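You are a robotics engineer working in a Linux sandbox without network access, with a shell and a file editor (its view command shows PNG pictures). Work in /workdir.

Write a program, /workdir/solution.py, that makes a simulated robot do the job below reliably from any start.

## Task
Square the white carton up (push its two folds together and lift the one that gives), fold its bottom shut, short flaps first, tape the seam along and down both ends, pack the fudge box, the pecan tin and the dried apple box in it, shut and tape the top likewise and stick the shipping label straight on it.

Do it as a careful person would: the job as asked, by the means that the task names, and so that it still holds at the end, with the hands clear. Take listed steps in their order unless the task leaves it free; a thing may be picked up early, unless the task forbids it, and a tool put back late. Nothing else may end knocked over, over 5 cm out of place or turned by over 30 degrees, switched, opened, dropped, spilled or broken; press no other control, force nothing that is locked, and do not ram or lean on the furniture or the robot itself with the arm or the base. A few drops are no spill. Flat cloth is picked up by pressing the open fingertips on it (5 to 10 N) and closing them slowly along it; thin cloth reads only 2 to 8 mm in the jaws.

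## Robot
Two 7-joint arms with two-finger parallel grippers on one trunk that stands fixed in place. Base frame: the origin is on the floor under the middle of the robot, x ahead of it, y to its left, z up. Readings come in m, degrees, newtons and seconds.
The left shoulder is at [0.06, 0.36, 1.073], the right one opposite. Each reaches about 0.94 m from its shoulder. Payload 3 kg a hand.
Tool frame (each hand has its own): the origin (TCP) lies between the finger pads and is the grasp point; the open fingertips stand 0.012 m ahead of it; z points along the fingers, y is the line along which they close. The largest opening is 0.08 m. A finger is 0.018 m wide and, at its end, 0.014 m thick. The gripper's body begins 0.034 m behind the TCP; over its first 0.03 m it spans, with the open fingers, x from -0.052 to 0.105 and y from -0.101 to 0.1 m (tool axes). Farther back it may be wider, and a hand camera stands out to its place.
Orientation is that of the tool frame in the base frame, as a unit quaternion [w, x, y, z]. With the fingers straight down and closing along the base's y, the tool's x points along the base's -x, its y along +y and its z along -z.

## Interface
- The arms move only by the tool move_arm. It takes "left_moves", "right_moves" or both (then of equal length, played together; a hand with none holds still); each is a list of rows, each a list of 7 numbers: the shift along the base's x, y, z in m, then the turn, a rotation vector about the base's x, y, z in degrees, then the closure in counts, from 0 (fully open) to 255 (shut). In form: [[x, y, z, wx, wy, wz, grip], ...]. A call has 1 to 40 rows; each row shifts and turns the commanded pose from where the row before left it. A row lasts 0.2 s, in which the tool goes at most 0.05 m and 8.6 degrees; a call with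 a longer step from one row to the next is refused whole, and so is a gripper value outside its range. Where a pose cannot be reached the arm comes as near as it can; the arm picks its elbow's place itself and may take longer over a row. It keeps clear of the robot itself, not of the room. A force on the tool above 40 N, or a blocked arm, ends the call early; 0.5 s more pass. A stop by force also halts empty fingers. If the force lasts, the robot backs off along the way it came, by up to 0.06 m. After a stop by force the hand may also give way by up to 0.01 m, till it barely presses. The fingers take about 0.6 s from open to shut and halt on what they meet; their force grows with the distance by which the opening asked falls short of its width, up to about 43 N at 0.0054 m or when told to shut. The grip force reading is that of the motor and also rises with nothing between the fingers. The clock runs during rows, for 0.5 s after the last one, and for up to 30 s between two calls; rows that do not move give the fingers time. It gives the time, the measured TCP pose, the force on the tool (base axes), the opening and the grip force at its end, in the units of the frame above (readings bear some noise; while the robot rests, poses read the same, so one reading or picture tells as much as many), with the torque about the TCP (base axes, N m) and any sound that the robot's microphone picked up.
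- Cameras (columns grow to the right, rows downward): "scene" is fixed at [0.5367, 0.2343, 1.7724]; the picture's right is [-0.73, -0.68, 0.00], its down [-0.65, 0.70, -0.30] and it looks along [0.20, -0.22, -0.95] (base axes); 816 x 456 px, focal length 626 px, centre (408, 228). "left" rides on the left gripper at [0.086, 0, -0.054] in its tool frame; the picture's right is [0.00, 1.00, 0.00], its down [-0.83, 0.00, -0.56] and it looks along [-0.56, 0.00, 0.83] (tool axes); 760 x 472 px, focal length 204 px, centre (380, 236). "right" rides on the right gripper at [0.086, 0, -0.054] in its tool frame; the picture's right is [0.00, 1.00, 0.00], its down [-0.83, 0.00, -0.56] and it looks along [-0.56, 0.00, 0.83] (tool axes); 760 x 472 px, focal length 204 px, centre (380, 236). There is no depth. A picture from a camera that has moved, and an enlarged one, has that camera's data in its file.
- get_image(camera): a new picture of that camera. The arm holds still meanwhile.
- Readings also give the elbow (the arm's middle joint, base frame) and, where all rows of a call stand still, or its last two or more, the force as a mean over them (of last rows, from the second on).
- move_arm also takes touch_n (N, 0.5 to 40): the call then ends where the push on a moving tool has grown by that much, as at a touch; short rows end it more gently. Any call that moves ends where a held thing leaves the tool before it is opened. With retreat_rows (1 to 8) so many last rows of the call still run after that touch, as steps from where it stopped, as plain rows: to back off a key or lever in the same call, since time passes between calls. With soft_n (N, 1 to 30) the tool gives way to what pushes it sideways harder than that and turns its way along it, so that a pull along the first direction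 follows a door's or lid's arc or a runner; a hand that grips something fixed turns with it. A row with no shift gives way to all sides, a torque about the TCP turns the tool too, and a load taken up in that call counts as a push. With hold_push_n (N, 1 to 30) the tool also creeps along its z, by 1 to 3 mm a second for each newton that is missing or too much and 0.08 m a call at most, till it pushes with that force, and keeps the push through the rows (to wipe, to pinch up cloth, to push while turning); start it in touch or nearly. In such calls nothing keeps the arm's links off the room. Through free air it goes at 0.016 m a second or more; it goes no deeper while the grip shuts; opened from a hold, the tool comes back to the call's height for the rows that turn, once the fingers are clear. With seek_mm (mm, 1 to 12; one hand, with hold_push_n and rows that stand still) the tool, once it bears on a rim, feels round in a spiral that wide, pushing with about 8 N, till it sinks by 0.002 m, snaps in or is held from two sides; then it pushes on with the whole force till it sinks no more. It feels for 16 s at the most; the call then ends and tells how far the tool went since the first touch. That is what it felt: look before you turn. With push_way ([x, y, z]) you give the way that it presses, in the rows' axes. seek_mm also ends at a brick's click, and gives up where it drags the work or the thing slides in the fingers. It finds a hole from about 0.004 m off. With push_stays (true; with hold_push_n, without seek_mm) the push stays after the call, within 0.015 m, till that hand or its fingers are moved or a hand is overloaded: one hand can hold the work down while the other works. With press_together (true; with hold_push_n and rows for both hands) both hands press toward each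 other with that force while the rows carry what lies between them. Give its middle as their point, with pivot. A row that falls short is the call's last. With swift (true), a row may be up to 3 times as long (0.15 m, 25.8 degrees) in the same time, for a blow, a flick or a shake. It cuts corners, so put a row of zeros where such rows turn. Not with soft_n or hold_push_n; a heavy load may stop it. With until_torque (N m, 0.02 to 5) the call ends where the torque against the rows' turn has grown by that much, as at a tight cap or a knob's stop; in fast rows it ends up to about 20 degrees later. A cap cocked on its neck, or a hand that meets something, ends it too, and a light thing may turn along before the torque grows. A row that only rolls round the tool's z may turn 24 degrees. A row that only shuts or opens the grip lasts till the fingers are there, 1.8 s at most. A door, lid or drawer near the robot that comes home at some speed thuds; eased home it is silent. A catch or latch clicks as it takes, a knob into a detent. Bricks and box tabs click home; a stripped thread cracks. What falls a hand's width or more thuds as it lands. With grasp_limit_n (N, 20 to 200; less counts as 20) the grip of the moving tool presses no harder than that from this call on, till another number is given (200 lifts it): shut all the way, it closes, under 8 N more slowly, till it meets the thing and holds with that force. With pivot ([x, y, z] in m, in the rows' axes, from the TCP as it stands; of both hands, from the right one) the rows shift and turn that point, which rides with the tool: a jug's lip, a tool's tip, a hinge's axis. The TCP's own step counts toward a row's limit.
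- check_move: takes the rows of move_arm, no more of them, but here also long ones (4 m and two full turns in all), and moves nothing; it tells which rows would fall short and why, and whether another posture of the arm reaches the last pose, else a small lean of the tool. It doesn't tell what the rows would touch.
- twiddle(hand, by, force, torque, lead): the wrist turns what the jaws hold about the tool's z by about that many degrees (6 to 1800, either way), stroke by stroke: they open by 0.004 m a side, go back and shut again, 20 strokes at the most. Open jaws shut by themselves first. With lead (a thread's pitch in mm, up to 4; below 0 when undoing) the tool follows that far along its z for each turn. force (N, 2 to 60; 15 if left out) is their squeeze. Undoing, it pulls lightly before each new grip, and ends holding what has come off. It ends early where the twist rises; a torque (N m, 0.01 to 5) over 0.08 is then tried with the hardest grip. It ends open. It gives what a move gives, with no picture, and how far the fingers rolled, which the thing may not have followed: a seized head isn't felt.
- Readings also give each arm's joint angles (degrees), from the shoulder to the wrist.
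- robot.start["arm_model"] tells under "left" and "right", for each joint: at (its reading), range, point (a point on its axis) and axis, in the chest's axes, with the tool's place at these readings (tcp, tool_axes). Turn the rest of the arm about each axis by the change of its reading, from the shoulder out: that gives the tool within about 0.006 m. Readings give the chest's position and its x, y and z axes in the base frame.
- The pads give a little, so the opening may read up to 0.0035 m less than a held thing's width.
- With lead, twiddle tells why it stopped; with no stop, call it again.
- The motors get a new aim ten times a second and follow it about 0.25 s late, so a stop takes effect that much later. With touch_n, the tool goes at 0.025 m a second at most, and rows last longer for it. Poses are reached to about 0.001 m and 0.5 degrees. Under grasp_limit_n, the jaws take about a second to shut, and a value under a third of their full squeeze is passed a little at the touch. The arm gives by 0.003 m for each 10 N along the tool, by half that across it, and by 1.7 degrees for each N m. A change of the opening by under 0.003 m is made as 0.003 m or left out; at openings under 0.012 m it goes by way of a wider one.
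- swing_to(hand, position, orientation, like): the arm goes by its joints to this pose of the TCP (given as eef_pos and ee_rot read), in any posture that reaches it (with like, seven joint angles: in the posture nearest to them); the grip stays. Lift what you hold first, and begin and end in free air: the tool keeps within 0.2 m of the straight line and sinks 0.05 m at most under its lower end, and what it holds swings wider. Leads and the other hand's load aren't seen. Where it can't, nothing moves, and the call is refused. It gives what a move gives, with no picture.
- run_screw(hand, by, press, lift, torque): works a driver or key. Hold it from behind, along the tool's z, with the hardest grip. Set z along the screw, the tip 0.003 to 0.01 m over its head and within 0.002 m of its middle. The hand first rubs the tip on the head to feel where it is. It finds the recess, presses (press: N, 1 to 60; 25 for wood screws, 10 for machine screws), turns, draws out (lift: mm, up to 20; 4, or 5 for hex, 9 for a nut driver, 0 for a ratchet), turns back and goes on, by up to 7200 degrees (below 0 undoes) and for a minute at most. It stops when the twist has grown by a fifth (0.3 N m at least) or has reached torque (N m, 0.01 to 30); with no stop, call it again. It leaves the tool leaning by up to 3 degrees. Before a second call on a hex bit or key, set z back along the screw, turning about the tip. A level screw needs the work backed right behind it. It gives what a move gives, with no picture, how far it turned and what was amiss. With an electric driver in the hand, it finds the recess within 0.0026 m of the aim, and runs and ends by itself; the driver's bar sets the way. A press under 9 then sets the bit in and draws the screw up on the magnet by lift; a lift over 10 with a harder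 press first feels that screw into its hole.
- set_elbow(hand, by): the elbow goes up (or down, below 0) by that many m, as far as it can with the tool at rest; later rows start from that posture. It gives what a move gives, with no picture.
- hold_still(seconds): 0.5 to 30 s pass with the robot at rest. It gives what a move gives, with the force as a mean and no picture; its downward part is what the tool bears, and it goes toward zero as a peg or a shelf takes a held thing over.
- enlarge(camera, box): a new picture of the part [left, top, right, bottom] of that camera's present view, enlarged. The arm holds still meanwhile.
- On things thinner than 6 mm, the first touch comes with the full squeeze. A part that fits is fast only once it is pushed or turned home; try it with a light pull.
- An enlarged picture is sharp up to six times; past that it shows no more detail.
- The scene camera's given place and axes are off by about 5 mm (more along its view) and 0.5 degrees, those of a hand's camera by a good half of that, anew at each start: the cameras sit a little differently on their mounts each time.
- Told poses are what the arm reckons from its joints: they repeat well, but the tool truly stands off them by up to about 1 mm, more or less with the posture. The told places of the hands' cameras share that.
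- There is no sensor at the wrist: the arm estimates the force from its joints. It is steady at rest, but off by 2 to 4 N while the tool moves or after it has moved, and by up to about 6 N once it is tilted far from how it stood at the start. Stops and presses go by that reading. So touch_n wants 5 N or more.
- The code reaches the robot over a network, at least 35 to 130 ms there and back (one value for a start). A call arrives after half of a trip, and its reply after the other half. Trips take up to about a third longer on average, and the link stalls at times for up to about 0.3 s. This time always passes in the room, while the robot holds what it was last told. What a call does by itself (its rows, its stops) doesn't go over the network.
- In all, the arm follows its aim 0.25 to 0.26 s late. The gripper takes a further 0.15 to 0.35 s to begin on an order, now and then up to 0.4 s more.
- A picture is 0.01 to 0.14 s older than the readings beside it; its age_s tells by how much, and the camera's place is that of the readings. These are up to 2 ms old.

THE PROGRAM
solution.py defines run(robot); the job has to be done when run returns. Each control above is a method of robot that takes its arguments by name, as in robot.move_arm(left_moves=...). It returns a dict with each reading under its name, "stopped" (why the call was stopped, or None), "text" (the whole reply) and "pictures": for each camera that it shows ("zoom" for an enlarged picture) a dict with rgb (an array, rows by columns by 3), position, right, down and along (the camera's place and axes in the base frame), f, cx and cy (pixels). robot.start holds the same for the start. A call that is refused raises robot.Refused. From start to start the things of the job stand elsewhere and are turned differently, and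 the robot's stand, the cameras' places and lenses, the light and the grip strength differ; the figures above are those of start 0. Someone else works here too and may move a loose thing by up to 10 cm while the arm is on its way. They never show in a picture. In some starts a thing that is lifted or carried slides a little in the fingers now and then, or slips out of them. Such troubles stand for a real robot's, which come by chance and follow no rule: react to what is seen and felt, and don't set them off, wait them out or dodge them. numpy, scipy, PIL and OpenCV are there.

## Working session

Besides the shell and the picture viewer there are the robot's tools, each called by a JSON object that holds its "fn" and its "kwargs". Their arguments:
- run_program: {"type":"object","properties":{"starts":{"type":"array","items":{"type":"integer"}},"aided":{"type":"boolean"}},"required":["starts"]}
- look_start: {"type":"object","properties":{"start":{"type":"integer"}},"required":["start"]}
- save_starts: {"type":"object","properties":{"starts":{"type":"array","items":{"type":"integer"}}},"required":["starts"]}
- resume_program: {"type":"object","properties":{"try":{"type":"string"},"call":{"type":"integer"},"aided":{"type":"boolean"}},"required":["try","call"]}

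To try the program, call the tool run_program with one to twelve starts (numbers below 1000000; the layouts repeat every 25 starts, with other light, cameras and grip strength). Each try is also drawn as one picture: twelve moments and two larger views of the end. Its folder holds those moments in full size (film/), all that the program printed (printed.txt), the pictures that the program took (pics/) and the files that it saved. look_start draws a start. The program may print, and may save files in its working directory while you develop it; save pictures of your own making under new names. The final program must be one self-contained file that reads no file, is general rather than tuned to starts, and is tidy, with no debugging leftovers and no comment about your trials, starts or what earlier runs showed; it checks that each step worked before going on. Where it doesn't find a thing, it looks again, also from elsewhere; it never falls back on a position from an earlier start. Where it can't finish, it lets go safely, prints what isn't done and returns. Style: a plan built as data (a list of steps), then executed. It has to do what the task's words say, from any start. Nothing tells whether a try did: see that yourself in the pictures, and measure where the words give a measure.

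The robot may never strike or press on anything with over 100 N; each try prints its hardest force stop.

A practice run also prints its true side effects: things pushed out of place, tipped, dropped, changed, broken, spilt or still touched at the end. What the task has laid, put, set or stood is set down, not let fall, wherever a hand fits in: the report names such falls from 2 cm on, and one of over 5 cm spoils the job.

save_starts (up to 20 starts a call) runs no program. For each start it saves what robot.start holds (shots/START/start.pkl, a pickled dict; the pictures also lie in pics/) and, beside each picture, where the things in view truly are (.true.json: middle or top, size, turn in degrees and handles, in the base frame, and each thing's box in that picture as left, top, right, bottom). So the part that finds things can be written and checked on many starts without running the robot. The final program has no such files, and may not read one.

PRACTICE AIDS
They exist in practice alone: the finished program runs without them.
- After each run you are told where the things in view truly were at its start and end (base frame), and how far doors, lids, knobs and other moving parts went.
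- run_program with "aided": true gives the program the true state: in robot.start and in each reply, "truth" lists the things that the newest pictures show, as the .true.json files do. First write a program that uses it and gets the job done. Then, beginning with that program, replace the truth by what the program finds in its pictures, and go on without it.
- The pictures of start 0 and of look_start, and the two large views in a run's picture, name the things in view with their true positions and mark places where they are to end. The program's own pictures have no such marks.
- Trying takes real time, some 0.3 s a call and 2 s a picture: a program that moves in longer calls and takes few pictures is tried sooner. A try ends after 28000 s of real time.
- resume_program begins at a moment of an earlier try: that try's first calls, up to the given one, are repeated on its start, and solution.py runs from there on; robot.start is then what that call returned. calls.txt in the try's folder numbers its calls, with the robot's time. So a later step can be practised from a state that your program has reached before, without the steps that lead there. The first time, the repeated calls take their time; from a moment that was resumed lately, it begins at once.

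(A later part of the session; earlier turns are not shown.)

```bash
cd /workdir && ls && wc -l src/*.py && cp -r src dev/src_072 && cat src/d_hand.py
```

```text
__pycache__
brief.sh
crop.py
dev
devk.py
devu.py
fake.sh
last.sh
lay.py
mk.py
mk.sh
mont.py
pic.py
pics
runs
shots
solution.py
src
start0
tab.py
tr.sh
v
   431 src/a_base.py
   538 src/b_see.py
   214 src/c_poses.py
   394 src/d_hand.py
   460 src/e_job.py
    49 src/f_run.py
  2086 total


# ---------------------------------------------------------------- getting about, looking, and moving loose things

Hold = namedtuple("Hold", "name hand grasp")
NOWHERE = np.empty((0, 3))


class Handling:
    """What the steps of the job have in common."""

    def __init__(self, robot):
        self.rig = Rig(robot)
        self.scene = Scene(self.rig)
        self.station = self.gun_home = self.held = None
        self.lost, self.outcomes, self.views = set(), [], {}

    def travel(self, place, goals, height=0.28, then=None, direct=False):
        """Take the hands to their goals over the top of everything."""
        paths = {hand: over(place.inverse.pose(self.rig.aim[hand]), goal, height) for hand, goal in goals.items()}
        self.rig.fly(place, paths, then, direct)

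    def go_home(self, *hands):
        """Take the hands to where they overlook the carton, elbows out."""
        rig = self.rig
        goals = {hand: self.station.pose(HOME[hand]) for hand in hands}
        goals = {hand: goal for hand, goal in goals.items() if np.linalg.norm(goal.p - rig.aim[hand].p) > 0.002}
        if goals:
            self.travel(BASE, goals, 0.2)
        for hand, goal in goals.items():
            rig.settle(hand, rig.arms[hand].solve(goal, ELBOW_OUT, 60, keep_elbow=True)[0])

    def make_way(self, hand, pose):
        """Take the other hand aside if this one is to come near its half of the table."""
        if hand * self.station.local(pose.p)[1] < 0.1:
            self.travel(BASE, {-hand: SURVEY[-hand].moved((-0.15, -0.2 * hand, 0))})

    def lookouts(self):
        """Ever more pictures of the table, from one place after another."""
        views = []
        if self.station:
            self.travel(self.station, PEERING)
            views += self.scene.look(*HANDS)
        for x, y, apart, z in ((0, 0, 0, 0), (0.05, -0.08, 0, 0), (-0.05, 0.1, 0, 0.05), (-0.05, 0, 0.25, 0.05)):
            self.travel(BASE, {hand: pose.moved((x, y + hand * apart, z)) for hand, pose in SURVEY.items()})
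            views += self.scene.look(*HANDS)
            yield views

    def observe(self, *guesses, hands=HANDS):
        """Look at the carton with free hands and tell how it is, starting from guesses."""
        scene = self.scene
        self.go_home(*hands)
        views = scene.look(*hands)
        if not scene.seek_carton(views, guesses or [scene.carton, *self.outcomes]):
            self.lost.add(CARTON)
            raise Trouble("the carton is not where it should be")
        self.views, self.outcomes = dict(zip(hands, views)), []
        return scene.carton

    # -------- after a mishap

    def let_go(self):
        """Set down what is held and take both hands off the work."""
        rig = self.rig
        for _ in range(3):
            if self.held:
                with suppress(Trouble):
                    rig.grip([self.held.hand], 0)
                    self.set_down(self.scene.things[self.held.name].place)
        if self.held:
            self.lose()
        for hand in HANDS:
            with suppress(Trouble):
                rig.grip([hand], min(OPEN, rig.opening(hand) + 0.02))
                if rig.aim[hand].p[2] < 0.27:
                    rig.move(BASE, {hand: [rig.aim[hand].backed(0.045)]}, 0.015)
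            with suppress(Trouble):
                rig.shift(hand, max(0, 0.3 - rig.aim[hand].p[2]) * Z)

    def lose(self):
        self.lost.add(self.held.name)
        self.held = None

    def recover(self):
        """See how the carton is now, and find what has been lost."""
        scene = self.scene
        if CARTON in self.lost:
            self.search(CARTON, scene.seek_lost_carton)
        elif self.station:
            self.observe()
        for name in list(self.lost):
            self.search(name, partial(scene.seek, name, lost=True))

    def search(self, name, seek):
        if not any(map(seek, self.lookouts())):
            raise Trouble(f"the {name} is not to be found")
        self.lost.remove(name)
        self.observe()

    def sight(self, name, *hands):
        """Look at a thing where it is thought to be and tell how it lies."""
        if not self.scene.seek(name, self.scene.look(*hands)):
            self.lost.add(name)
            raise Trouble(f"the {name} is not where it should be")
        return self.scene.things[name]

    # -------- choosing grasps and places

    def feasible(self, hand, pose, chart):
        """Whether the hand can take a pose near the table, whose heights the chart gives."""
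        return clears(pose, chart) and self.rig.arms[hand].reaches(pose)

    def holds(self, thing, neat):
        """The feasible ways to take a thing, best first. A neat one serves for packing it or taping with it."""
        teams, barred = [[LEFT], [RIGHT]] if thing.name == GUN else [[RIGHT, LEFT]], 0
        if neat and thing.name == GUN:
            teams = [[LEFT]] if self.station.local(thing.pose(GUN_GRASP).p)[1] > 0.1 else []
        elif neat:
            barred = ON_FLAPS * footprint(self.station.point(block((-0.135, 0.135), (-0.2, 0.2), [0])))
            teams = [[hand for hand in teams[0] if self.rig.arms[hand].slack(self.station.pose(packing(0.03 * hand, 0.2, 0))) > 0.008]]
        charts = [np.maximum(self.scene.heights([thing.name], margin), barred) for margin in (0.015, 0.005)[not neat:]]
        return (Hold(thing.name, hand, grasp) for hands, chart, grasp in product(teams, charts, grasps(thing, neat)) for hand in hands
                if self.feasible(hand, thing.pose(grasp), chart))

    def onward(self, hold, neat, spot):
        """The poses that follow the hover over a thing, which is to be used or set down at the spot."""
        thing = self.scene.things[hold.name]
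        pose = thing.pose(hold.grasp)
        if neat and hold.name == GUN:
            return [pose, *(passing()[:1] if thing.stance else map(self.station.pose, poising(self.scene.carton.rim)))]
        return [pose, *over(pose, spot.pose(hold.grasp), 0.1)] if spot else [pose]

    def choose_hold(self, name, neat=False, spot=None):
        """The best way to take a thing that the arm can go through with, if there is one."""
        rig, chart = self.rig, self.scene.heights(but=[name], margin=0)
        for hold in islice(self.holds(self.scene.things[name], neat), 30):
            then = self.onward(hold, neat, spot)
            if ((not spot or self.feasible(hold.hand, then[-1], chart))
                    and rig.route(hold.hand, over(rig.aim[hold.hand], hovering(then[0])), then)[1] < EASY):
                return hold
        return None

    def free_spot(self, hold, room):
        """The nearest place out of the way where a thing can be set down and taken again neatly, or failing that, taken in any way."""
        (name, hand, grasp), scene, rig = hold, self.scene, self.rig
        thing, arm, room = scene.things[name], rig.arms[hand], [self.station.point(WORK_ROOM), room]
        if name != GUN:
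            room.append(hand_points(scene.things[GUN].pose(GUN_GRASP)))
        limit, inland = cv2.erode(ceiling(np.vstack(room)), np.ones((5, 5))), depth(scene.table) > 0.02
        chart, crowded = (scene.heights(but=[name], margin=margin) for margin in (0.01, 0.01 if name == GUN else 0.04))
        spots = [Place(x, y, thing.yaw + turn) for x, y, _ in GRID[::4, ::4][(inland & (crowded == 0) & (limit > 0))[::4, ::4]]
                 for turn in (range(-180, 180, 20) if name == GUN else range(-90, 91, 30))]
        roof = thing.resting(BASE).roof()
        makeshift = None
        for spot in sorted(spots, key=lambda spot: spot.distance(thing) + 0.001 * abs(spot.yaw - thing.yaw)):
            top, pose = spot.point(roof), spot.pose(grasp)
            if (arm.slack(pose) > 0 and cells(inland, top).mean() > 0.93 and not cells(crowded, top).any() and not pokes(top, limit)
                    and self.feasible(hand, pose, chart) and rig.route(hand, [hovering(pose)], [pose], direct=True)[1] < EASY):
                if any(self.handy(later, spot) for later in self.holds(thing.resting(spot), neat=True)):
                    return spot
                if not makeshift and spot.distance(arm.shoulder) < 0.72 and spot.distance(thing) + 0.001 * abs(spot.yaw - thing.yaw) > 0.08:
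                    makeshift = spot
        if not makeshift:
            raise Trouble(f"there is no room for the {name}")
        return makeshift

    def handy(self, hold, spot):
        """Whether the hold is well within reach when the thing lies at the spot, and turned to suit the wrist."""
        arm, pose = self.rig.arms[hold.hand], spot.pose(hold.grasp)
        twist = wrap(bearing(pose.R[:, 0]) - bearing(pose.p - arm.shoulder))
        return arm.slack(pose) > 0.02 and (-85 < twist < -40 if hold.name == GUN else abs(twist - 30 * hold.hand) < 45)

    # -------- taking and setting down

    def approach(self, name, neat=False, spot=None):
        """Come down close over a thing that is seen to lie still, and tell how to take it."""
        rig, things = self.rig, self.scene.things
        for _ in range(4):
            thing, hold = things[name], self.choose_hold(name, neat, spot)
            if not hold:
                raise Trouble(f"the {name} can't be reached")
            then = self.onward(hold, neat, spot)
            self.make_way(hold.hand, then[0])
            self.travel(BASE, {hold.hand: hovering(then[0])}, then={hold.hand: then})
            if self.lies_still(thing, hold.hand):
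                rig.move(things[name], {hold.hand: [hold.grasp.backed(0.025).moved(0.01 * Z)] * 3}, 0.02)
                if self.scene.confirms(name, self.scene.look(hold.hand)):
                    return hold
        raise Trouble(f"the {name} does not stay in its place")

    def lies_still(self, thing, hand):
        seen = self.sight(thing.name, *HANDS if thing.askew else [hand])
        turn = wrap(seen.yaw - thing.yaw, thing.period)
        if seen.stance == thing.stance:
            self.scene.things[thing.name] = seen.turned_to(thing.yaw + turn)
        return seen.stance == thing.stance and seen.place.distance(thing) < 0.012 and abs(turn) < 12

    def check_held(self):
        name, hand, _ = self.held
        if self.rig.opening(hand) < 0.012:
            self.lose()
            raise Trouble(f"the {name} is not in the hand")

    def take(self, hold, neat=True):
        (name, hand, grasp), rig = hold, self.rig
        thing = self.scene.things[name]
        if name == GUN:
            self.gun_home = self.gun_home or thing.place
        rig.move(thing, {hand: [grasp.backed(0.025), grasp]}, 0.007)
        self.held = hold
        rig.grip([hand], 0, grasp_limit_n=200 if name == GUN else 20)
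        self.check_held()
        if neat and abs(rig.opening(hand) - (np.ptp(HANDLE[:, 1]) if name == GUN else thing.size[1])) > 0.015:
            self.lose()
            raise Trouble(f"the {name} is askew in the hand")
        rig.shift(hand, 0.02 * Z, 0.01)

    def carry(self, goal):
        """Take what is held to a pose of the hand, as low as the things on the way allow; the heavy gun goes round the carton."""
        (name, hand, grasp), start = self.held, self.rig.aim[self.held.hand]
        roof, chart = self.scene.things[name].resting(BASE).roof(), self.scene.heights(but=[name], margin=0.02)
        bulk = np.vstack([(np.vstack([roof, roof * (1, 1, 0)]) - grasp.p) @ grasp.R, HAND_POINTS])
        for height, bend in product(sweep(0.05, 0.5, 0.01), (0, 0.05, 0.1) if name == GUN else [0]):
            way = [pose.moved(max(0, height - pose.p[2]) * Z).jaws(0) for pose in (start, goal)]
            if bend:
                straight = between(*way)
                way.insert(1, straight[len(straight) // 2].moved(bend * Y))
            points = np.vstack([bulk @ pose.R.T + pose.p for pose in way[:1] + line(way)])
            if (points[:, 2] > cells(chart, points) + 0.025).all():
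                break
        self.rig.fly(BASE, {hand: way + [goal.jaws(0)]}, direct=name == GUN)
        self.check_held()

    def set_down(self, spot):
        self.check_held()
        (name, hand, grasp), rig = self.held, self.rig
        self.carry(spot.pose(grasp.moved(0.02 * Z)))
        rig.move(spot, {hand: [grasp.jaws(0).moved(0.0015 * Z)]}, 0.005)
        rig.grip([hand], grasp.w)
        self.held, self.scene.things[name] = None, self.scene.things[name].resting(spot)
        rig.move(spot, {hand: [grasp.moved(0.03 * Z), grasp.moved(0.11 * Z)]}, 0.03)

    def transfer(self, name, room=NOWHERE, spot=None):
        """Move a thing to the spot, or else to a handy place outside the room."""
        hold = self.approach(name, spot=spot)
        spot = spot or self.free_spot(hold, room)
        self.take(hold, neat=False)
        self.set_down(spot)
        self.go_home(hold.hand)
        self.go_home(*HANDS)

    def make_handy(self, name, room=NOWHERE):
        """See to it that a thing lies outside the room and can be taken neatly."""
        for _ in range(3):
            if not pokes(self.scene.things[name].roof(), ceiling(room)) and self.choose_hold(name, neat=True):
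                return
            self.uncover(name, room)
            self.transfer(name, room)

    def uncover(self, name, room):
        """If a thing can't be taken, part it from its neighbours."""
        scene, thing = self.scene, self.scene.things[name]
        around = thing.place.point(lattice(((-0.12, 0.12), (-0.12, 0.12), (0, 0)), 0.015))
        beside = pokes(scene.carton.place.point(LID), ceiling(around)) and not scene.carton.lying and not scene.carton.holds(thing)
        if beside and not self.choose_hold(name):
            self.slide(self.place_off(thing))
        for other in sorted((scene.things[other] for other in LOOSE if other != name), key=thing.place.distance):
            if (thing.place.distance(other) < 0.2 and not scene.carton.holds(other)
                    and not self.choose_hold(name) and self.choose_hold(other.name)):
                self.transfer(other.name, np.vstack([room, around]))
        if name == GUN and not self.choose_hold(name):
            self.draw_gun_out()

    # -------- shifting the carton

    def pinch(self, *hands):
        self.rig.grip(hands, 0, grasp_limit_n=200)
        if not all(0.0015 < self.rig.opening(hand) < 0.007 for hand in hands):
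            raise Trouble("the flap is not between the fingers")

    def place_off(self, thing):
        """The place farthest from the thing that the carton can be slid to."""
        carton, chart = self.scene.carton, self.scene.heights(but=[CARTON, *self.scene.contents()], margin=0)
        bare = (chart == 0) & (depth(self.scene.table) > 0.01)
        places = [carton.place.shifted(x, y) for x, y, _ in lattice(((-0.03, 0.09), (-0.15, 0.15), (0, 0)), 0.03)]
        return max((place for place in places
                    if all(cells(bare, carton.place.toward(place, part).point(LID)).all() for part in (0.5, 1))
                    and all(self.feasible(side, place.pose(sliding(side, carton, 0.03, 70)), chart) for side in HANDS)),
                   key=thing.place.distance, default=carton.place)

    def slide(self, goal):
        """Take the standing carton between both hands and slide it to the goal."""
        rig, carton, start = self.rig, self.scene.carton, self.scene.carton.place
        way, chart = [start.toward(goal, part) for part in sweep(0, 1, 0.2)], self.scene.heights(but=[CARTON, *self.scene.contents()])
        tilts = both(lambda side: next((tilt for tilt in (79, 70) if all(
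            clears(place.pose(sliding(side, carton, 0.02, tilt)), chart, 0.015) for place in way)), 60))

        def poses(*gaps_and_lifts):
            return both(lambda side: [sliding(side, carton, gap, tilts[side]).moved(lift * Z) for gap, lift in gaps_and_lifts])

        steps, held = ((0.04, 0.07), (0.03, 0.02), (0.01, 0)), poses((-0.007, 0.004))
        self.outcomes = [carton.at(goal)]
        rig.fly(start, poses(steps[0]), poses(*steps), direct=True)
        rig.move(start, poses(*steps), 0.02)
        rig.move(start, poses((0, 0), (-0.007, 0)), 0.004)
        if carton.spread:
            self.pinch(*HANDS)
        rig.move(BASE, both(lambda side: [place.pose(held[side][0]) for place in way]), 0.012)
        rig.move(goal, poses((-0.007, 0), (0, 0)), 0.004)
        rig.grip(HANDS, rig.aim[LEFT].w)
        rig.move(goal, poses(*steps[::-1]), 0.02)
        self.observe(carton.at(goal))

    def centre(self):
        """See to it that the standing carton is at the station."""
        for _ in range(2):
            carton = self.scene.carton
            if self.station.distance(carton) > 0.025 or abs(carton.yaw - self.station.yaw) > 8:
                self.slide(self.station)

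    # -------- righting a fallen gun

    def shove_gun(self, choices):
        """Each choice is where the gun would come to lie and the strokes that take it there. Make one that leaves it room."""
        rig, scene = self.rig, self.scene
        chart, whole = scene.heights(but=[GUN], margin=0.005), scene.heights(margin=0)
        leeway = np.minimum(depth((chart == 0) & scene.table), 0.01)
        for _, strokes in sorted(choices, key=lambda choice: -cells(leeway, choice[0]).sum()):
            for stroke, hand in product(strokes, HANDS):
                if (clears(stroke[0], whole) and all(self.feasible(hand, pose, chart) for pose in stroke)
                        and rig.route(hand, over(rig.aim[hand], stroke[0]), stroke)[1] < EASY):
                    self.make_way(hand, stroke[0])
                    self.travel(BASE, {hand: stroke[0].moved(0.04 * Z)}, then={hand: stroke})
                    self.lost.add(GUN)
                    rig.move(BASE, {hand: stroke}, 0.007)
                    self.recover()
                    return
        raise Trouble("the tape gun can't be got at")

    def tip_gun_over(self):
        """Tip the gun from its edge onto a side, the proper one if there is room."""
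        gun = self.scene.things[GUN]
        parts, proper = gun.resting(BASE).solids(), sin(GUN_RESTS[gun.stance][0])
        marks = [middle for middle in (part.mean(axis=0) for part in parts) if middle[2] > 0.1] + [0.095 * Z]
        self.shove_gun([(gun.place.point(np.vstack(parts) @ rot(X, 90 * side) + 0.04 * side * Y),
                         [[gun.place.pose(Pose(mark + side * y * Y, rot(Z, turn) @ reaching(tilt), 0)) for y in (-0.06, 0.75 * mark[2] - 0.04)]
                          for mark, tilt, turn in product(marks, (20, 40, 60, 80), range(0, 360, 30))]) for side in (proper, -proper)])

    def draw_gun_out(self):
        """Press on the gun's roll and slide it toward the robot."""
        gun = self.scene.things[GUN]
        place = Place(gun.x, gun.y, bearing(gun[:2] - self.rig.arms[LEFT].shoulder[:2]))
        presses = [place.pose(tip_at(vec(-0.02, 0, gun.lift + 0.047), reaching(tilt), 0, 0.02)) for tilt in (0, 7, 14, 21)]
        shifts = [rot(Z, place.yaw + turn) @ vec(-0.11, 0, 0) for turn in sorted(range(-80, 81, 20), key=abs)]
        self.shove_gun([(gun.roof() + shift, [[press.moved(0.03 * Z), press, press.moved(shift)] for press in presses]) for shift in shifts])

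    def roll_gun_over(self):
        """Hold the gun up, and let the right hand roll it round by the end of its handle."""
        rig, gun = self.rig, self.scene.things[GUN]
        left, turn = passing()[0], [passing(roll)[1] for roll in sweep(0, -180, 30)]
        self.make_way(LEFT, left)
        self.take(self.approach(GUN, neat=True))
        self.carry(left)
        self.travel(BASE, {RIGHT: turn[0].backed(0.045).jaws(0.06)}, then={RIGHT: turn})
        rig.move(BASE, {RIGHT: [turn[0].jaws(0.06)]}, 0.015)
        self.lost.add(GUN)
        self.hand_over(LEFT, 0.07)
        rig.move(BASE, {RIGHT: turn})
        rig.move(BASE, {LEFT: [left.jaws(0.06)]}, 0.015)
        self.hand_over(RIGHT, 0.045)
        self.make_way(LEFT, left)
        self.held, self.scene.things[GUN] = Hold(GUN, LEFT, GUN_GRASP), gun._replace(stance=0)
        self.set_down(gun.place.shifted(0, -2 * GUN_GRASP.p[1]))
        self.recover()

    def hand_over(self, giver, distance):
        rig = self.rig
        rig.grip([-giver], 0, grasp_limit_n=200)
        if rig.opening(-giver) < 0.015:
            raise Trouble("the tape gun is not in the other hand")
        rig.grip([giver], 0.06)
        rig.move(BASE, {giver: [rig.aim[giver].backed(distance)]}, 0.02)

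    def ready_gun(self):
        """See to it that the gun lies on its proper side, handy and out of the way."""
        for _ in range(3):
            if self.scene.things[GUN].stance > 1:
                self.tip_gun_over()
                continue
            self.make_handy(GUN, self.station.point(WORK_ROOM))
            if not self.scene.things[GUN].stance:
                return
            self.roll_gun_over()
        raise Trouble("the tape gun does not lie on its proper side")
```

```bash
cd /workdir && cat src/a_base.py
```

```text
"""Square up a flat carton, shut and tape its bottom, pack it, shut and tape its top and label it.

Lengths are in metres and angles in degrees. Heights count from the table top. Each thing has its
own frame (a Place); in the carton's, x runs across it away from the robot and y along it to the left.
"""
import math
from collections import Counter, namedtuple
from contextlib import suppress
from functools import partial
from itertools import islice, product

import cv2
import numpy as np
from scipy.spatial.transform import Rotation

X, Y, Z = np.eye(3)
LEFT, RIGHT = 1, -1
HANDS = (LEFT, RIGHT)
NAME = {LEFT: "left", RIGHT: "right"}
TABLE_TOP = 0.74 * Z


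class Trouble(Exception):
    """A step did not go as it should."""


# ---------------------------------------------------------------- geometry

def cos(angle):
    return math.cos(math.radians(angle))


def sin(angle):
    return math.sin(math.radians(angle))


def wrap(angle, period=360):
    return (angle + period / 2) % period - period / 2


def bearing(v):
    return math.degrees(math.atan2(v[1], v[0]))


def vec(*values):
    return np.array(values, float)


def unit(v):
    return v / np.linalg.norm(v)


def rot(axis, angle):
    return cv2.Rodrigues(axis * math.radians(angle))[0]


def rotvec(R):
    return Rotation.from_matrix(R).as_rotvec(degrees=True)


def sweep(start, end, step):
    """Evenly spaced values from start to end, at most step apart."""
    return np.linspace(start, end, math.ceil(abs(end - start) / step) + 1)


def lean(side, angle):
    """Tool axes of a hand that leans out to that side from upright, its camera on the inside."""
    along = -Z * cos(angle) - side * Y * sin(angle)
    camera = Z * sin(angle) - side * Y * cos(angle)
    return np.column_stack([camera, np.cross(along, camera), along])


def reaching(angle):
    """Tool axes of a hand that points along x by that angle from straight down, its camera ahead."""
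    return rot(Z, -90) @ lean(RIGHT, angle)


def block(xs, ys, zs):
    return np.array([(x, y, z) for x in xs for y in ys for z in zs], float)


def lattice(sides, spacing):
    return block(*(sweep(*ends, spacing) for ends in sides))


def drum(x, y, radius, zs):
    return np.array([(x + radius * cos(a), y + radius * sin(a), z) for a in range(0, 360, 20) for z in zs])


class Pose(namedtuple("Pose", "p R w")):
    """A hand's position, axes and jaw opening."""

    def moved(self, shift):
        return Pose(self.p + shift, self.R, self.w)

    def turned(self, R):
        return Pose(R @ self.p, R @ self.R, self.w)

    def backed(self, distance):
        return self.moved(-distance * self.R[:, 2])

    def jaws(self, opening):
        return Pose(self.p, self.R, opening)


class Place(namedtuple("Place", "x y yaw")):
    """A frame that lies on the table."""

    def point(self, p):
        return np.asarray(p) @ rot(Z, self.yaw).T + (self.x, self.y, 0)

    def local(self, p):
        return (np.asarray(p) - (self.x, self.y, 0)) @ rot(Z, self.yaw)

    @property
    def inverse(self):
        return Place(*self.local((0, 0, 0))[:2], -self.yaw)

    def pose(self, pose):
        return pose.turned(rot(Z, self.yaw)).moved((self.x, self.y, 0))

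    def shifted(self, x, y, turn=0):
        return Place(*self.point((x, y, 0))[:2], self.yaw + turn)

    def toward(self, other, part):
        return Place(*(a + (b - a) * part for a, b in zip(self, other)))

    def distance(self, other):
        return math.hypot(self[0] - other[0], self[1] - other[1])


BASE = Place(0, 0, 0)


# ---------------------------------------------------------------- the robot

TIP, PAD, FINGER, OPEN = 0.0115, 0.009, 0.014, 0.08
HAND_BODY = [
    ((-0.022, 0.022), (-0.103, 0.103), (-0.11, -0.037)),
    ((-0.052, -0.028), (-0.016, 0.016), (-0.083, -0.048)),
    ((0.072, 0.112), (-0.016, 0.016), (-0.088, -0.052)),
    ((-0.042, 0.042), (-0.042, 0.042), (-0.29, -0.11)),
]
HAND_POINTS = np.vstack([lattice(sides, 0.02) for sides in HAND_BODY])
ELBOW_OUT = vec(-40, 40, 45, 105, 70, 60, 35)
EASY, CLEAR = 3, 0.22
AMONG_THINGS, GENTLE_STEP = 0.07, 0.012
POSTURES = [ELBOW_OUT, vec(0, 45, 0, 85, 0, 50, -40), vec(0, 45, 0, 85, 0, 50, -160)]


def finger_blocks(opening):
    half = opening / 2
    return [((-PAD, PAD), (side * (half + inner), side * (half + outer)), zs) for side in (1, -1)
            for inner, outer, zs in ((0, FINGER, (-0.008, TIP)), (0.005, 0.025, (-0.04, -0.02)))]


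def hand_points(pose):
    return np.vstack([HAND_POINTS] + [block(*sides) for sides in finger_blocks(pose.w)]) @ pose.R.T + pose.p


def tip_at(point, R, edge, opening):
    """The pose that puts the line x = edge of the fingertips at the point."""
    return Pose(point - R @ vec(edge, 0, TIP), R, opening)


def jacobian(tool, points, axes):
    return np.vstack([np.cross(axes, tool - points).T, 0.3 * axes.T])


class Arm:
    """An arm's kinematics."""

    def __init__(self, model, chest, chest_axes):
        turn = np.array(chest_axes, float).T
        self.zero = np.array(model["at"], float)
        self.low, self.high = np.array(model["range"], float).T + ((2,), (-2,))
        self.points = np.array(model["point"]) @ turn.T + chest
        self.axes = np.array([unit(turn @ axis) for axis in model["axis"]])
        self.tcp = turn @ model["tcp"] + chest
        self.tool = Rotation.from_matrix(turn @ np.array(model["tool_axes"]).T).as_matrix()
        self.shoulder = self.points[0]

    def forward(self, joints):
        """The tool's position and axes, and each joint's point and axis."""
        R, shift = np.eye(3), np.zeros(3)
        points, axes = np.empty((2, 7, 3))
        for i, angle in enumerate(joints - self.zero):
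            points[i], axes[i] = R @ self.points[i] + shift, R @ self.axes[i]
            R = R @ rot(self.axes[i], angle)
            shift = points[i] - R @ self.points[i]
        return R @ self.tcp + shift, R @ self.tool, points, axes

    def solve(self, pose, joints, rounds=25, keep_elbow=False):
        """Joint angles near the given ones that reach the pose, and by how much they miss it."""
        joints = np.array(joints, float)
        for _ in range(rounds):
            p, R, points, axes = self.forward(joints)
            error = np.r_[pose.p - p, 0.3 * cv2.Rodrigues(pose.R @ R.T)[0].ravel()]
            miss = np.linalg.norm(error)
            if miss < 3e-4:
                break
            error *= min(1, 0.08 / miss)
            rates = jacobian(p, points, axes)
            rates[:, 2] *= not keep_elbow
            for _ in range(2):
                change = rates.T @ np.linalg.solve(rates @ rates.T + 4e-4 * np.eye(6), error)
                stuck = np.where(change < 0, joints <= self.low, joints >= self.high)
                if not stuck.any():
                    break
                rates[:, stuck] = 0
            joints = np.clip(joints + np.degrees(change), self.low, self.high)
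        return joints, miss

    def margin(self, joints):
        return np.minimum(joints - self.low, self.high - joints).min()

    def follow(self, poses, joints):
        """The joint angles after tracking the poses, and the strain of that: over EASY the arm may fall short."""
        strain = 0
        for pose in poses:
            reached, miss = self.solve(pose, joints)
            leap, margin = np.abs(reached - joints).max(), self.margin(reached)
            strain = max(strain, 2000 * max(0, miss - 0.0005) + 0.1 * max(0, leap - 25) + 0.15 * max(0, 15 - margin))
            joints = reached
        return joints, strain

    def swivel(self, pose, joints, way):
        """The postures for the pose that follow one another as the elbow swings one way."""
        postures, heading = [], way * np.eye(7)[2]
        for _ in range(12):
            p, _, points, axes = self.forward(joints)
            idle = np.linalg.svd(jacobian(p, points, axes))[2][-1]
            heading = idle * np.sign(idle @ heading)
            joints, miss = self.solve(pose, np.clip(joints + 15 * heading, self.low, self.high))
            if miss > 0.001 or abs(joints[0]) > 115:
                break
            postures.append(joints)
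        return postures

    def reaches(self, pose):
        """Whether some posture takes the pose well within the joints' ranges."""
        found = (self.solve(pose, start, 50) for start in POSTURES)
        return self.slack(pose) > 0.004 and any(miss < 0.001 and self.margin(joints) > 6 for joints, miss in found)

    def slack(self, pose):
        """How much farther the arm could stretch at this pose."""
        x, y, z = ((self.shoulder - pose.backed(0.21).p) @ pose.R).T
        return 0.718 - np.hypot(np.hypot(x, y) - 0.088, z)

    def drawn_in(self, pose):
        """The pose, moved level toward the shoulder if it would stretch the arm out."""
        return pose.moved(unit((self.shoulder - pose.backed(0.21).p) * (1, 1, 0)) * max(0, 0.012 - self.slack(pose)))


def between(start, end, long_way=False):
    """Poses that tip the tool over by the shortest way and roll it the short or the long way round."""
    axis = np.cross(start.R[:, 2], end.R[:, 2])
    tilt = math.degrees(math.atan2(np.linalg.norm(axis), start.R[:, 2] @ end.R[:, 2]))
    axis = unit(axis) if tilt > 1e-3 else X
    roll = rotvec((rot(axis, tilt) @ start.R).T @ end.R)[2]
    roll -= 360 * np.sign(roll) * long_way
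    count = int(max(np.linalg.norm(end.p - start.p) / 0.045, math.hypot(tilt, roll) / 8.3)) + 1
    return [Pose(start.p + (end.p - start.p) * part, rot(axis, tilt * part) @ start.R @ rot(Z, roll * part), end.w)
            for part in np.arange(1, count + 1) / count]


def line(poses):
    return [pose for start, end in zip(poses, poses[1:]) for pose in between(start, end)]


def over(start, goal, height=0.28):
    """The corners of a way to the goal that keeps at least so high."""
    return [pose.moved(Z * (height - pose.p[2])) for pose in (start, goal) if pose.p[2] < height - 0.01] + [goal]


class Rig:
    """The robot's controls, in terms of poses."""

    def __init__(self, robot):
        self.robot, self.reading = robot, robot.start
        chest = np.array(robot.start["chest position"]) - TABLE_TOP
        self.arms = {h: Arm(robot.start["arm_model"][NAME[h]], chest, robot.start["chest axes"]) for h in HANDS}
        self.aim = {h: self.pose(h) for h in HANDS}

    def read(self, hand, key):
        return np.array(self.reading[f"{NAME[hand]}_{key}"], float)

    def pose(self, hand):
        R = Rotation.from_quat(np.roll(self.read(hand, "ee_rot"), -1)).as_matrix()
        return Pose(self.read(hand, "eef_pos") - TABLE_TOP, R, self.opening(hand))

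    def opening(self, hand):
        return float(self.read(hand, "gripper_width"))

    def joints(self, hand):
        return self.read(hand, "joint angles")

    def force(self, hand):
        return self.read(hand, "mean force" if f"{NAME[hand]}_mean force" in self.reading else "force")

    def give(self, hand):
        """How far the hand is held off its aim."""
        return self.pose(hand).p - self.aim[hand].p

    def resync(self, hands):
        for hand in hands:
            self.aim[hand] = self.pose(hand).jaws(self.aim[hand].w)

    def note(self, reading):
        self.reading = reading
        if reading["stopped"]:
            self.resync(HANDS)
            raise Trouble(f"a move was stopped ({reading['stopped']})")

    def move(self, place, paths, step=0.04, turn=8, **options):
        """Take each hand in straight lines through its poses, which are given in the place's frame."""
        rows = {hand: [] for hand in paths}
        for i in range(max(map(len, paths.values()))):
            legs, needs = {}, [1]
            for hand, path in paths.items():
                start, end = self.aim[hand], place.pose(path[min(i, len(path) - 1)])
                legs[hand], self.aim[hand] = np.r_[end.p - start.p, rotvec(end.R @ start.R.T)], end
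                sinking = -legs[hand][2] * (hand_points(end)[:, 2].min() < AMONG_THINGS)
                needs += np.linalg.norm(legs[hand][:3]) / step, np.linalg.norm(legs[hand][3:]) / turn, sinking / GENTLE_STEP
            count = math.ceil(max(needs) - 1e-6)
            for hand, leg in legs.items():
                closure = float(np.clip(255 * (1 - self.aim[hand].w / OPEN), 0, 255))
                rows[hand] += [(leg / count).tolist() + [closure]] * count
        for first in range(0, max(map(len, rows.values())), 40):
            moves = {f"{NAME[hand]}_moves": rows[hand][first:first + 40] for hand in paths}
            self.note(self.robot.move_arm(**moves, **options))
        short = [hand for hand in paths if np.linalg.norm(self.give(hand)) > 0.025]
        if short:
            self.resync(short)
            raise Trouble(f"the {NAME[short[0]]} hand fell short of its aim")

    def route(self, hand, poses, then=(), direct=False):
        """A way through the poses that suits the joints, also for the poses that follow then, and its strain."""
        arm, legs = self.arms[hand], list(zip([self.aim[hand], *poses], poses))
        turning = np.argmax([np.linalg.norm(rotvec(end.R @ start.R.T)) for start, end in legs])
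        choices = []
        for long_way in (False, True):
            path = [pose for index, leg in enumerate(legs) for pose in between(*leg, long_way and index == turning)]
            path[:-1] = [arm.drawn_in(pose) if pose.p[2] > CLEAR else pose for pose in path[:-1]]
            joints, strain = arm.follow(path + line([poses[-1], *then]), self.joints(hand))
            choices.append((strain + 2.5 * long_way + 0.3 * max(0, abs(joints[6] + 45) - 150), long_way, path, strain))
            if direct or choices[0][0] < 2.5:
                break
        return min(choices)[2:]

    def fly(self, place, paths, then=None, direct=False):
        """Go fast through free air, in a way that also suits the paths that follow then."""
        routes, later = {}, {}
        for hand, path in paths.items():
            later[hand] = [place.pose(pose) for pose in then[hand]] if then else []
            route = self.route(hand, [place.pose(pose) for pose in path], later[hand], direct)[0]
            self.limber(hand, route + later[hand])
            routes[hand] = self.vault(hand, route, later[hand])
        self.move(BASE, routes, 0.049, 8.5)
        for hand, route in routes.items():
            if np.linalg.norm(self.give(hand)) > 0.006 or np.linalg.norm(rotvec(self.pose(hand).R.T @ route[-1].R)) > 2.5:
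                self.resync([hand])
                self.move(BASE, {hand: route[-1:]})
            self.limber(hand, later[hand])

    def swing(self, hand, pose, like):
        """Go by the joints to the pose, in the posture nearest to the given one; tell whether there was a way to it."""
        orientation = np.roll(Rotation.from_matrix(pose.R).as_quat(), 1)
        try:
            self.note(self.robot.swing_to(hand=NAME[hand], position=(pose.p + TABLE_TOP).tolist(),
                                          orientation=orientation.tolist(), like=like.tolist()))
        except self.robot.Refused:
            return False
        self.aim[hand] = pose.jaws(self.aim[hand].w)
        return True

    def settle(self, hand, posture):
        """Take the posture where the hand is, unless the arm nearly has it."""
        if np.abs(self.joints(hand) - posture).max() > 40:
            self.swing(hand, self.aim[hand], posture)

    def limber(self, hand, poses):
        """If the coming poses would strain the arm and the hand is well clear, swing the elbow to where it suits them."""
        arm, joints, start = self.arms[hand], self.joints(hand), self.aim[hand]
        path = line([start, *poses])
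        least, best = arm.follow(path, joints)[1], []
        for way in (1, -1) if least > EASY / 2 and start.p[2] > CLEAR else ():
            postures = arm.swivel(start, joints, way)
            for count in range(2, len(postures) + 1, 2):
                if (cost := arm.follow(path, postures[count - 1])[1] + 0.2 * count) < least:
                    least, best = cost, postures[:count]
        for posture in best[::-6][::-1]:
            self.swing(hand, start, posture)

    def vault(self, hand, route, later):
        """If the route is too much for the arm, go by the joints over its high part. Give what is left of it."""
        arm, high = self.arms[hand], [index for index, pose in enumerate(route) if pose.p[2] > CLEAR]
        later = line([route[-1], *later])
        strain = arm.follow(route + later, self.joints(hand))[1]
        if not high or strain < 2 * EASY:
            return route
        rest = route[high[-1]:]
        postures = [arm.solve(rest[0], start, 60)[0] for start in POSTURES]
        strains = [arm.follow(rest + later, posture)[1] for posture in postures]
        if min(strains) > strain / 2:
            return route
        self.move(BASE, {hand: route[:high[0] + 1]}, 0.049, 8.5)
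        return rest if self.swing(hand, rest[0], postures[np.argmin(strains)]) else route[high[0]:]

    def shift(self, hand, by, step=0.04):
        self.move(BASE, {hand: [self.aim[hand].moved(by)]}, step)

    def grip(self, hands, opening, **options):
        self.move(BASE, {hand: [self.aim[hand].jaws(opening)] for hand in hands}, **options)

    def solids(self, camera):
        """The parts of the robot that may stand in the view of a hand's camera."""
        parts = []
        for hand in HANDS:
            pose, joints = self.pose(hand), self.arms[hand].forward(self.joints(hand))[2]
            fingers = [block(*sides) for sides in finger_blocks(pose.w)]
            near = [np.vstack(fingers[:2]), np.vstack(fingers[2:])]
            if hand != camera:
                near += [block(*sides) for sides in HAND_BODY]
                bulk = block(*[(-0.06, 0.06)] * 3)
                parts.append(np.vstack([joints[3] + bulk, joints[5] + bulk]))
            parts += [points @ pose.R.T + pose.p for points in near]
        return parts

    def picture(self, hand):
        return self.robot.get_image(camera=NAME[hand])["pictures"][NAME[hand]]
```

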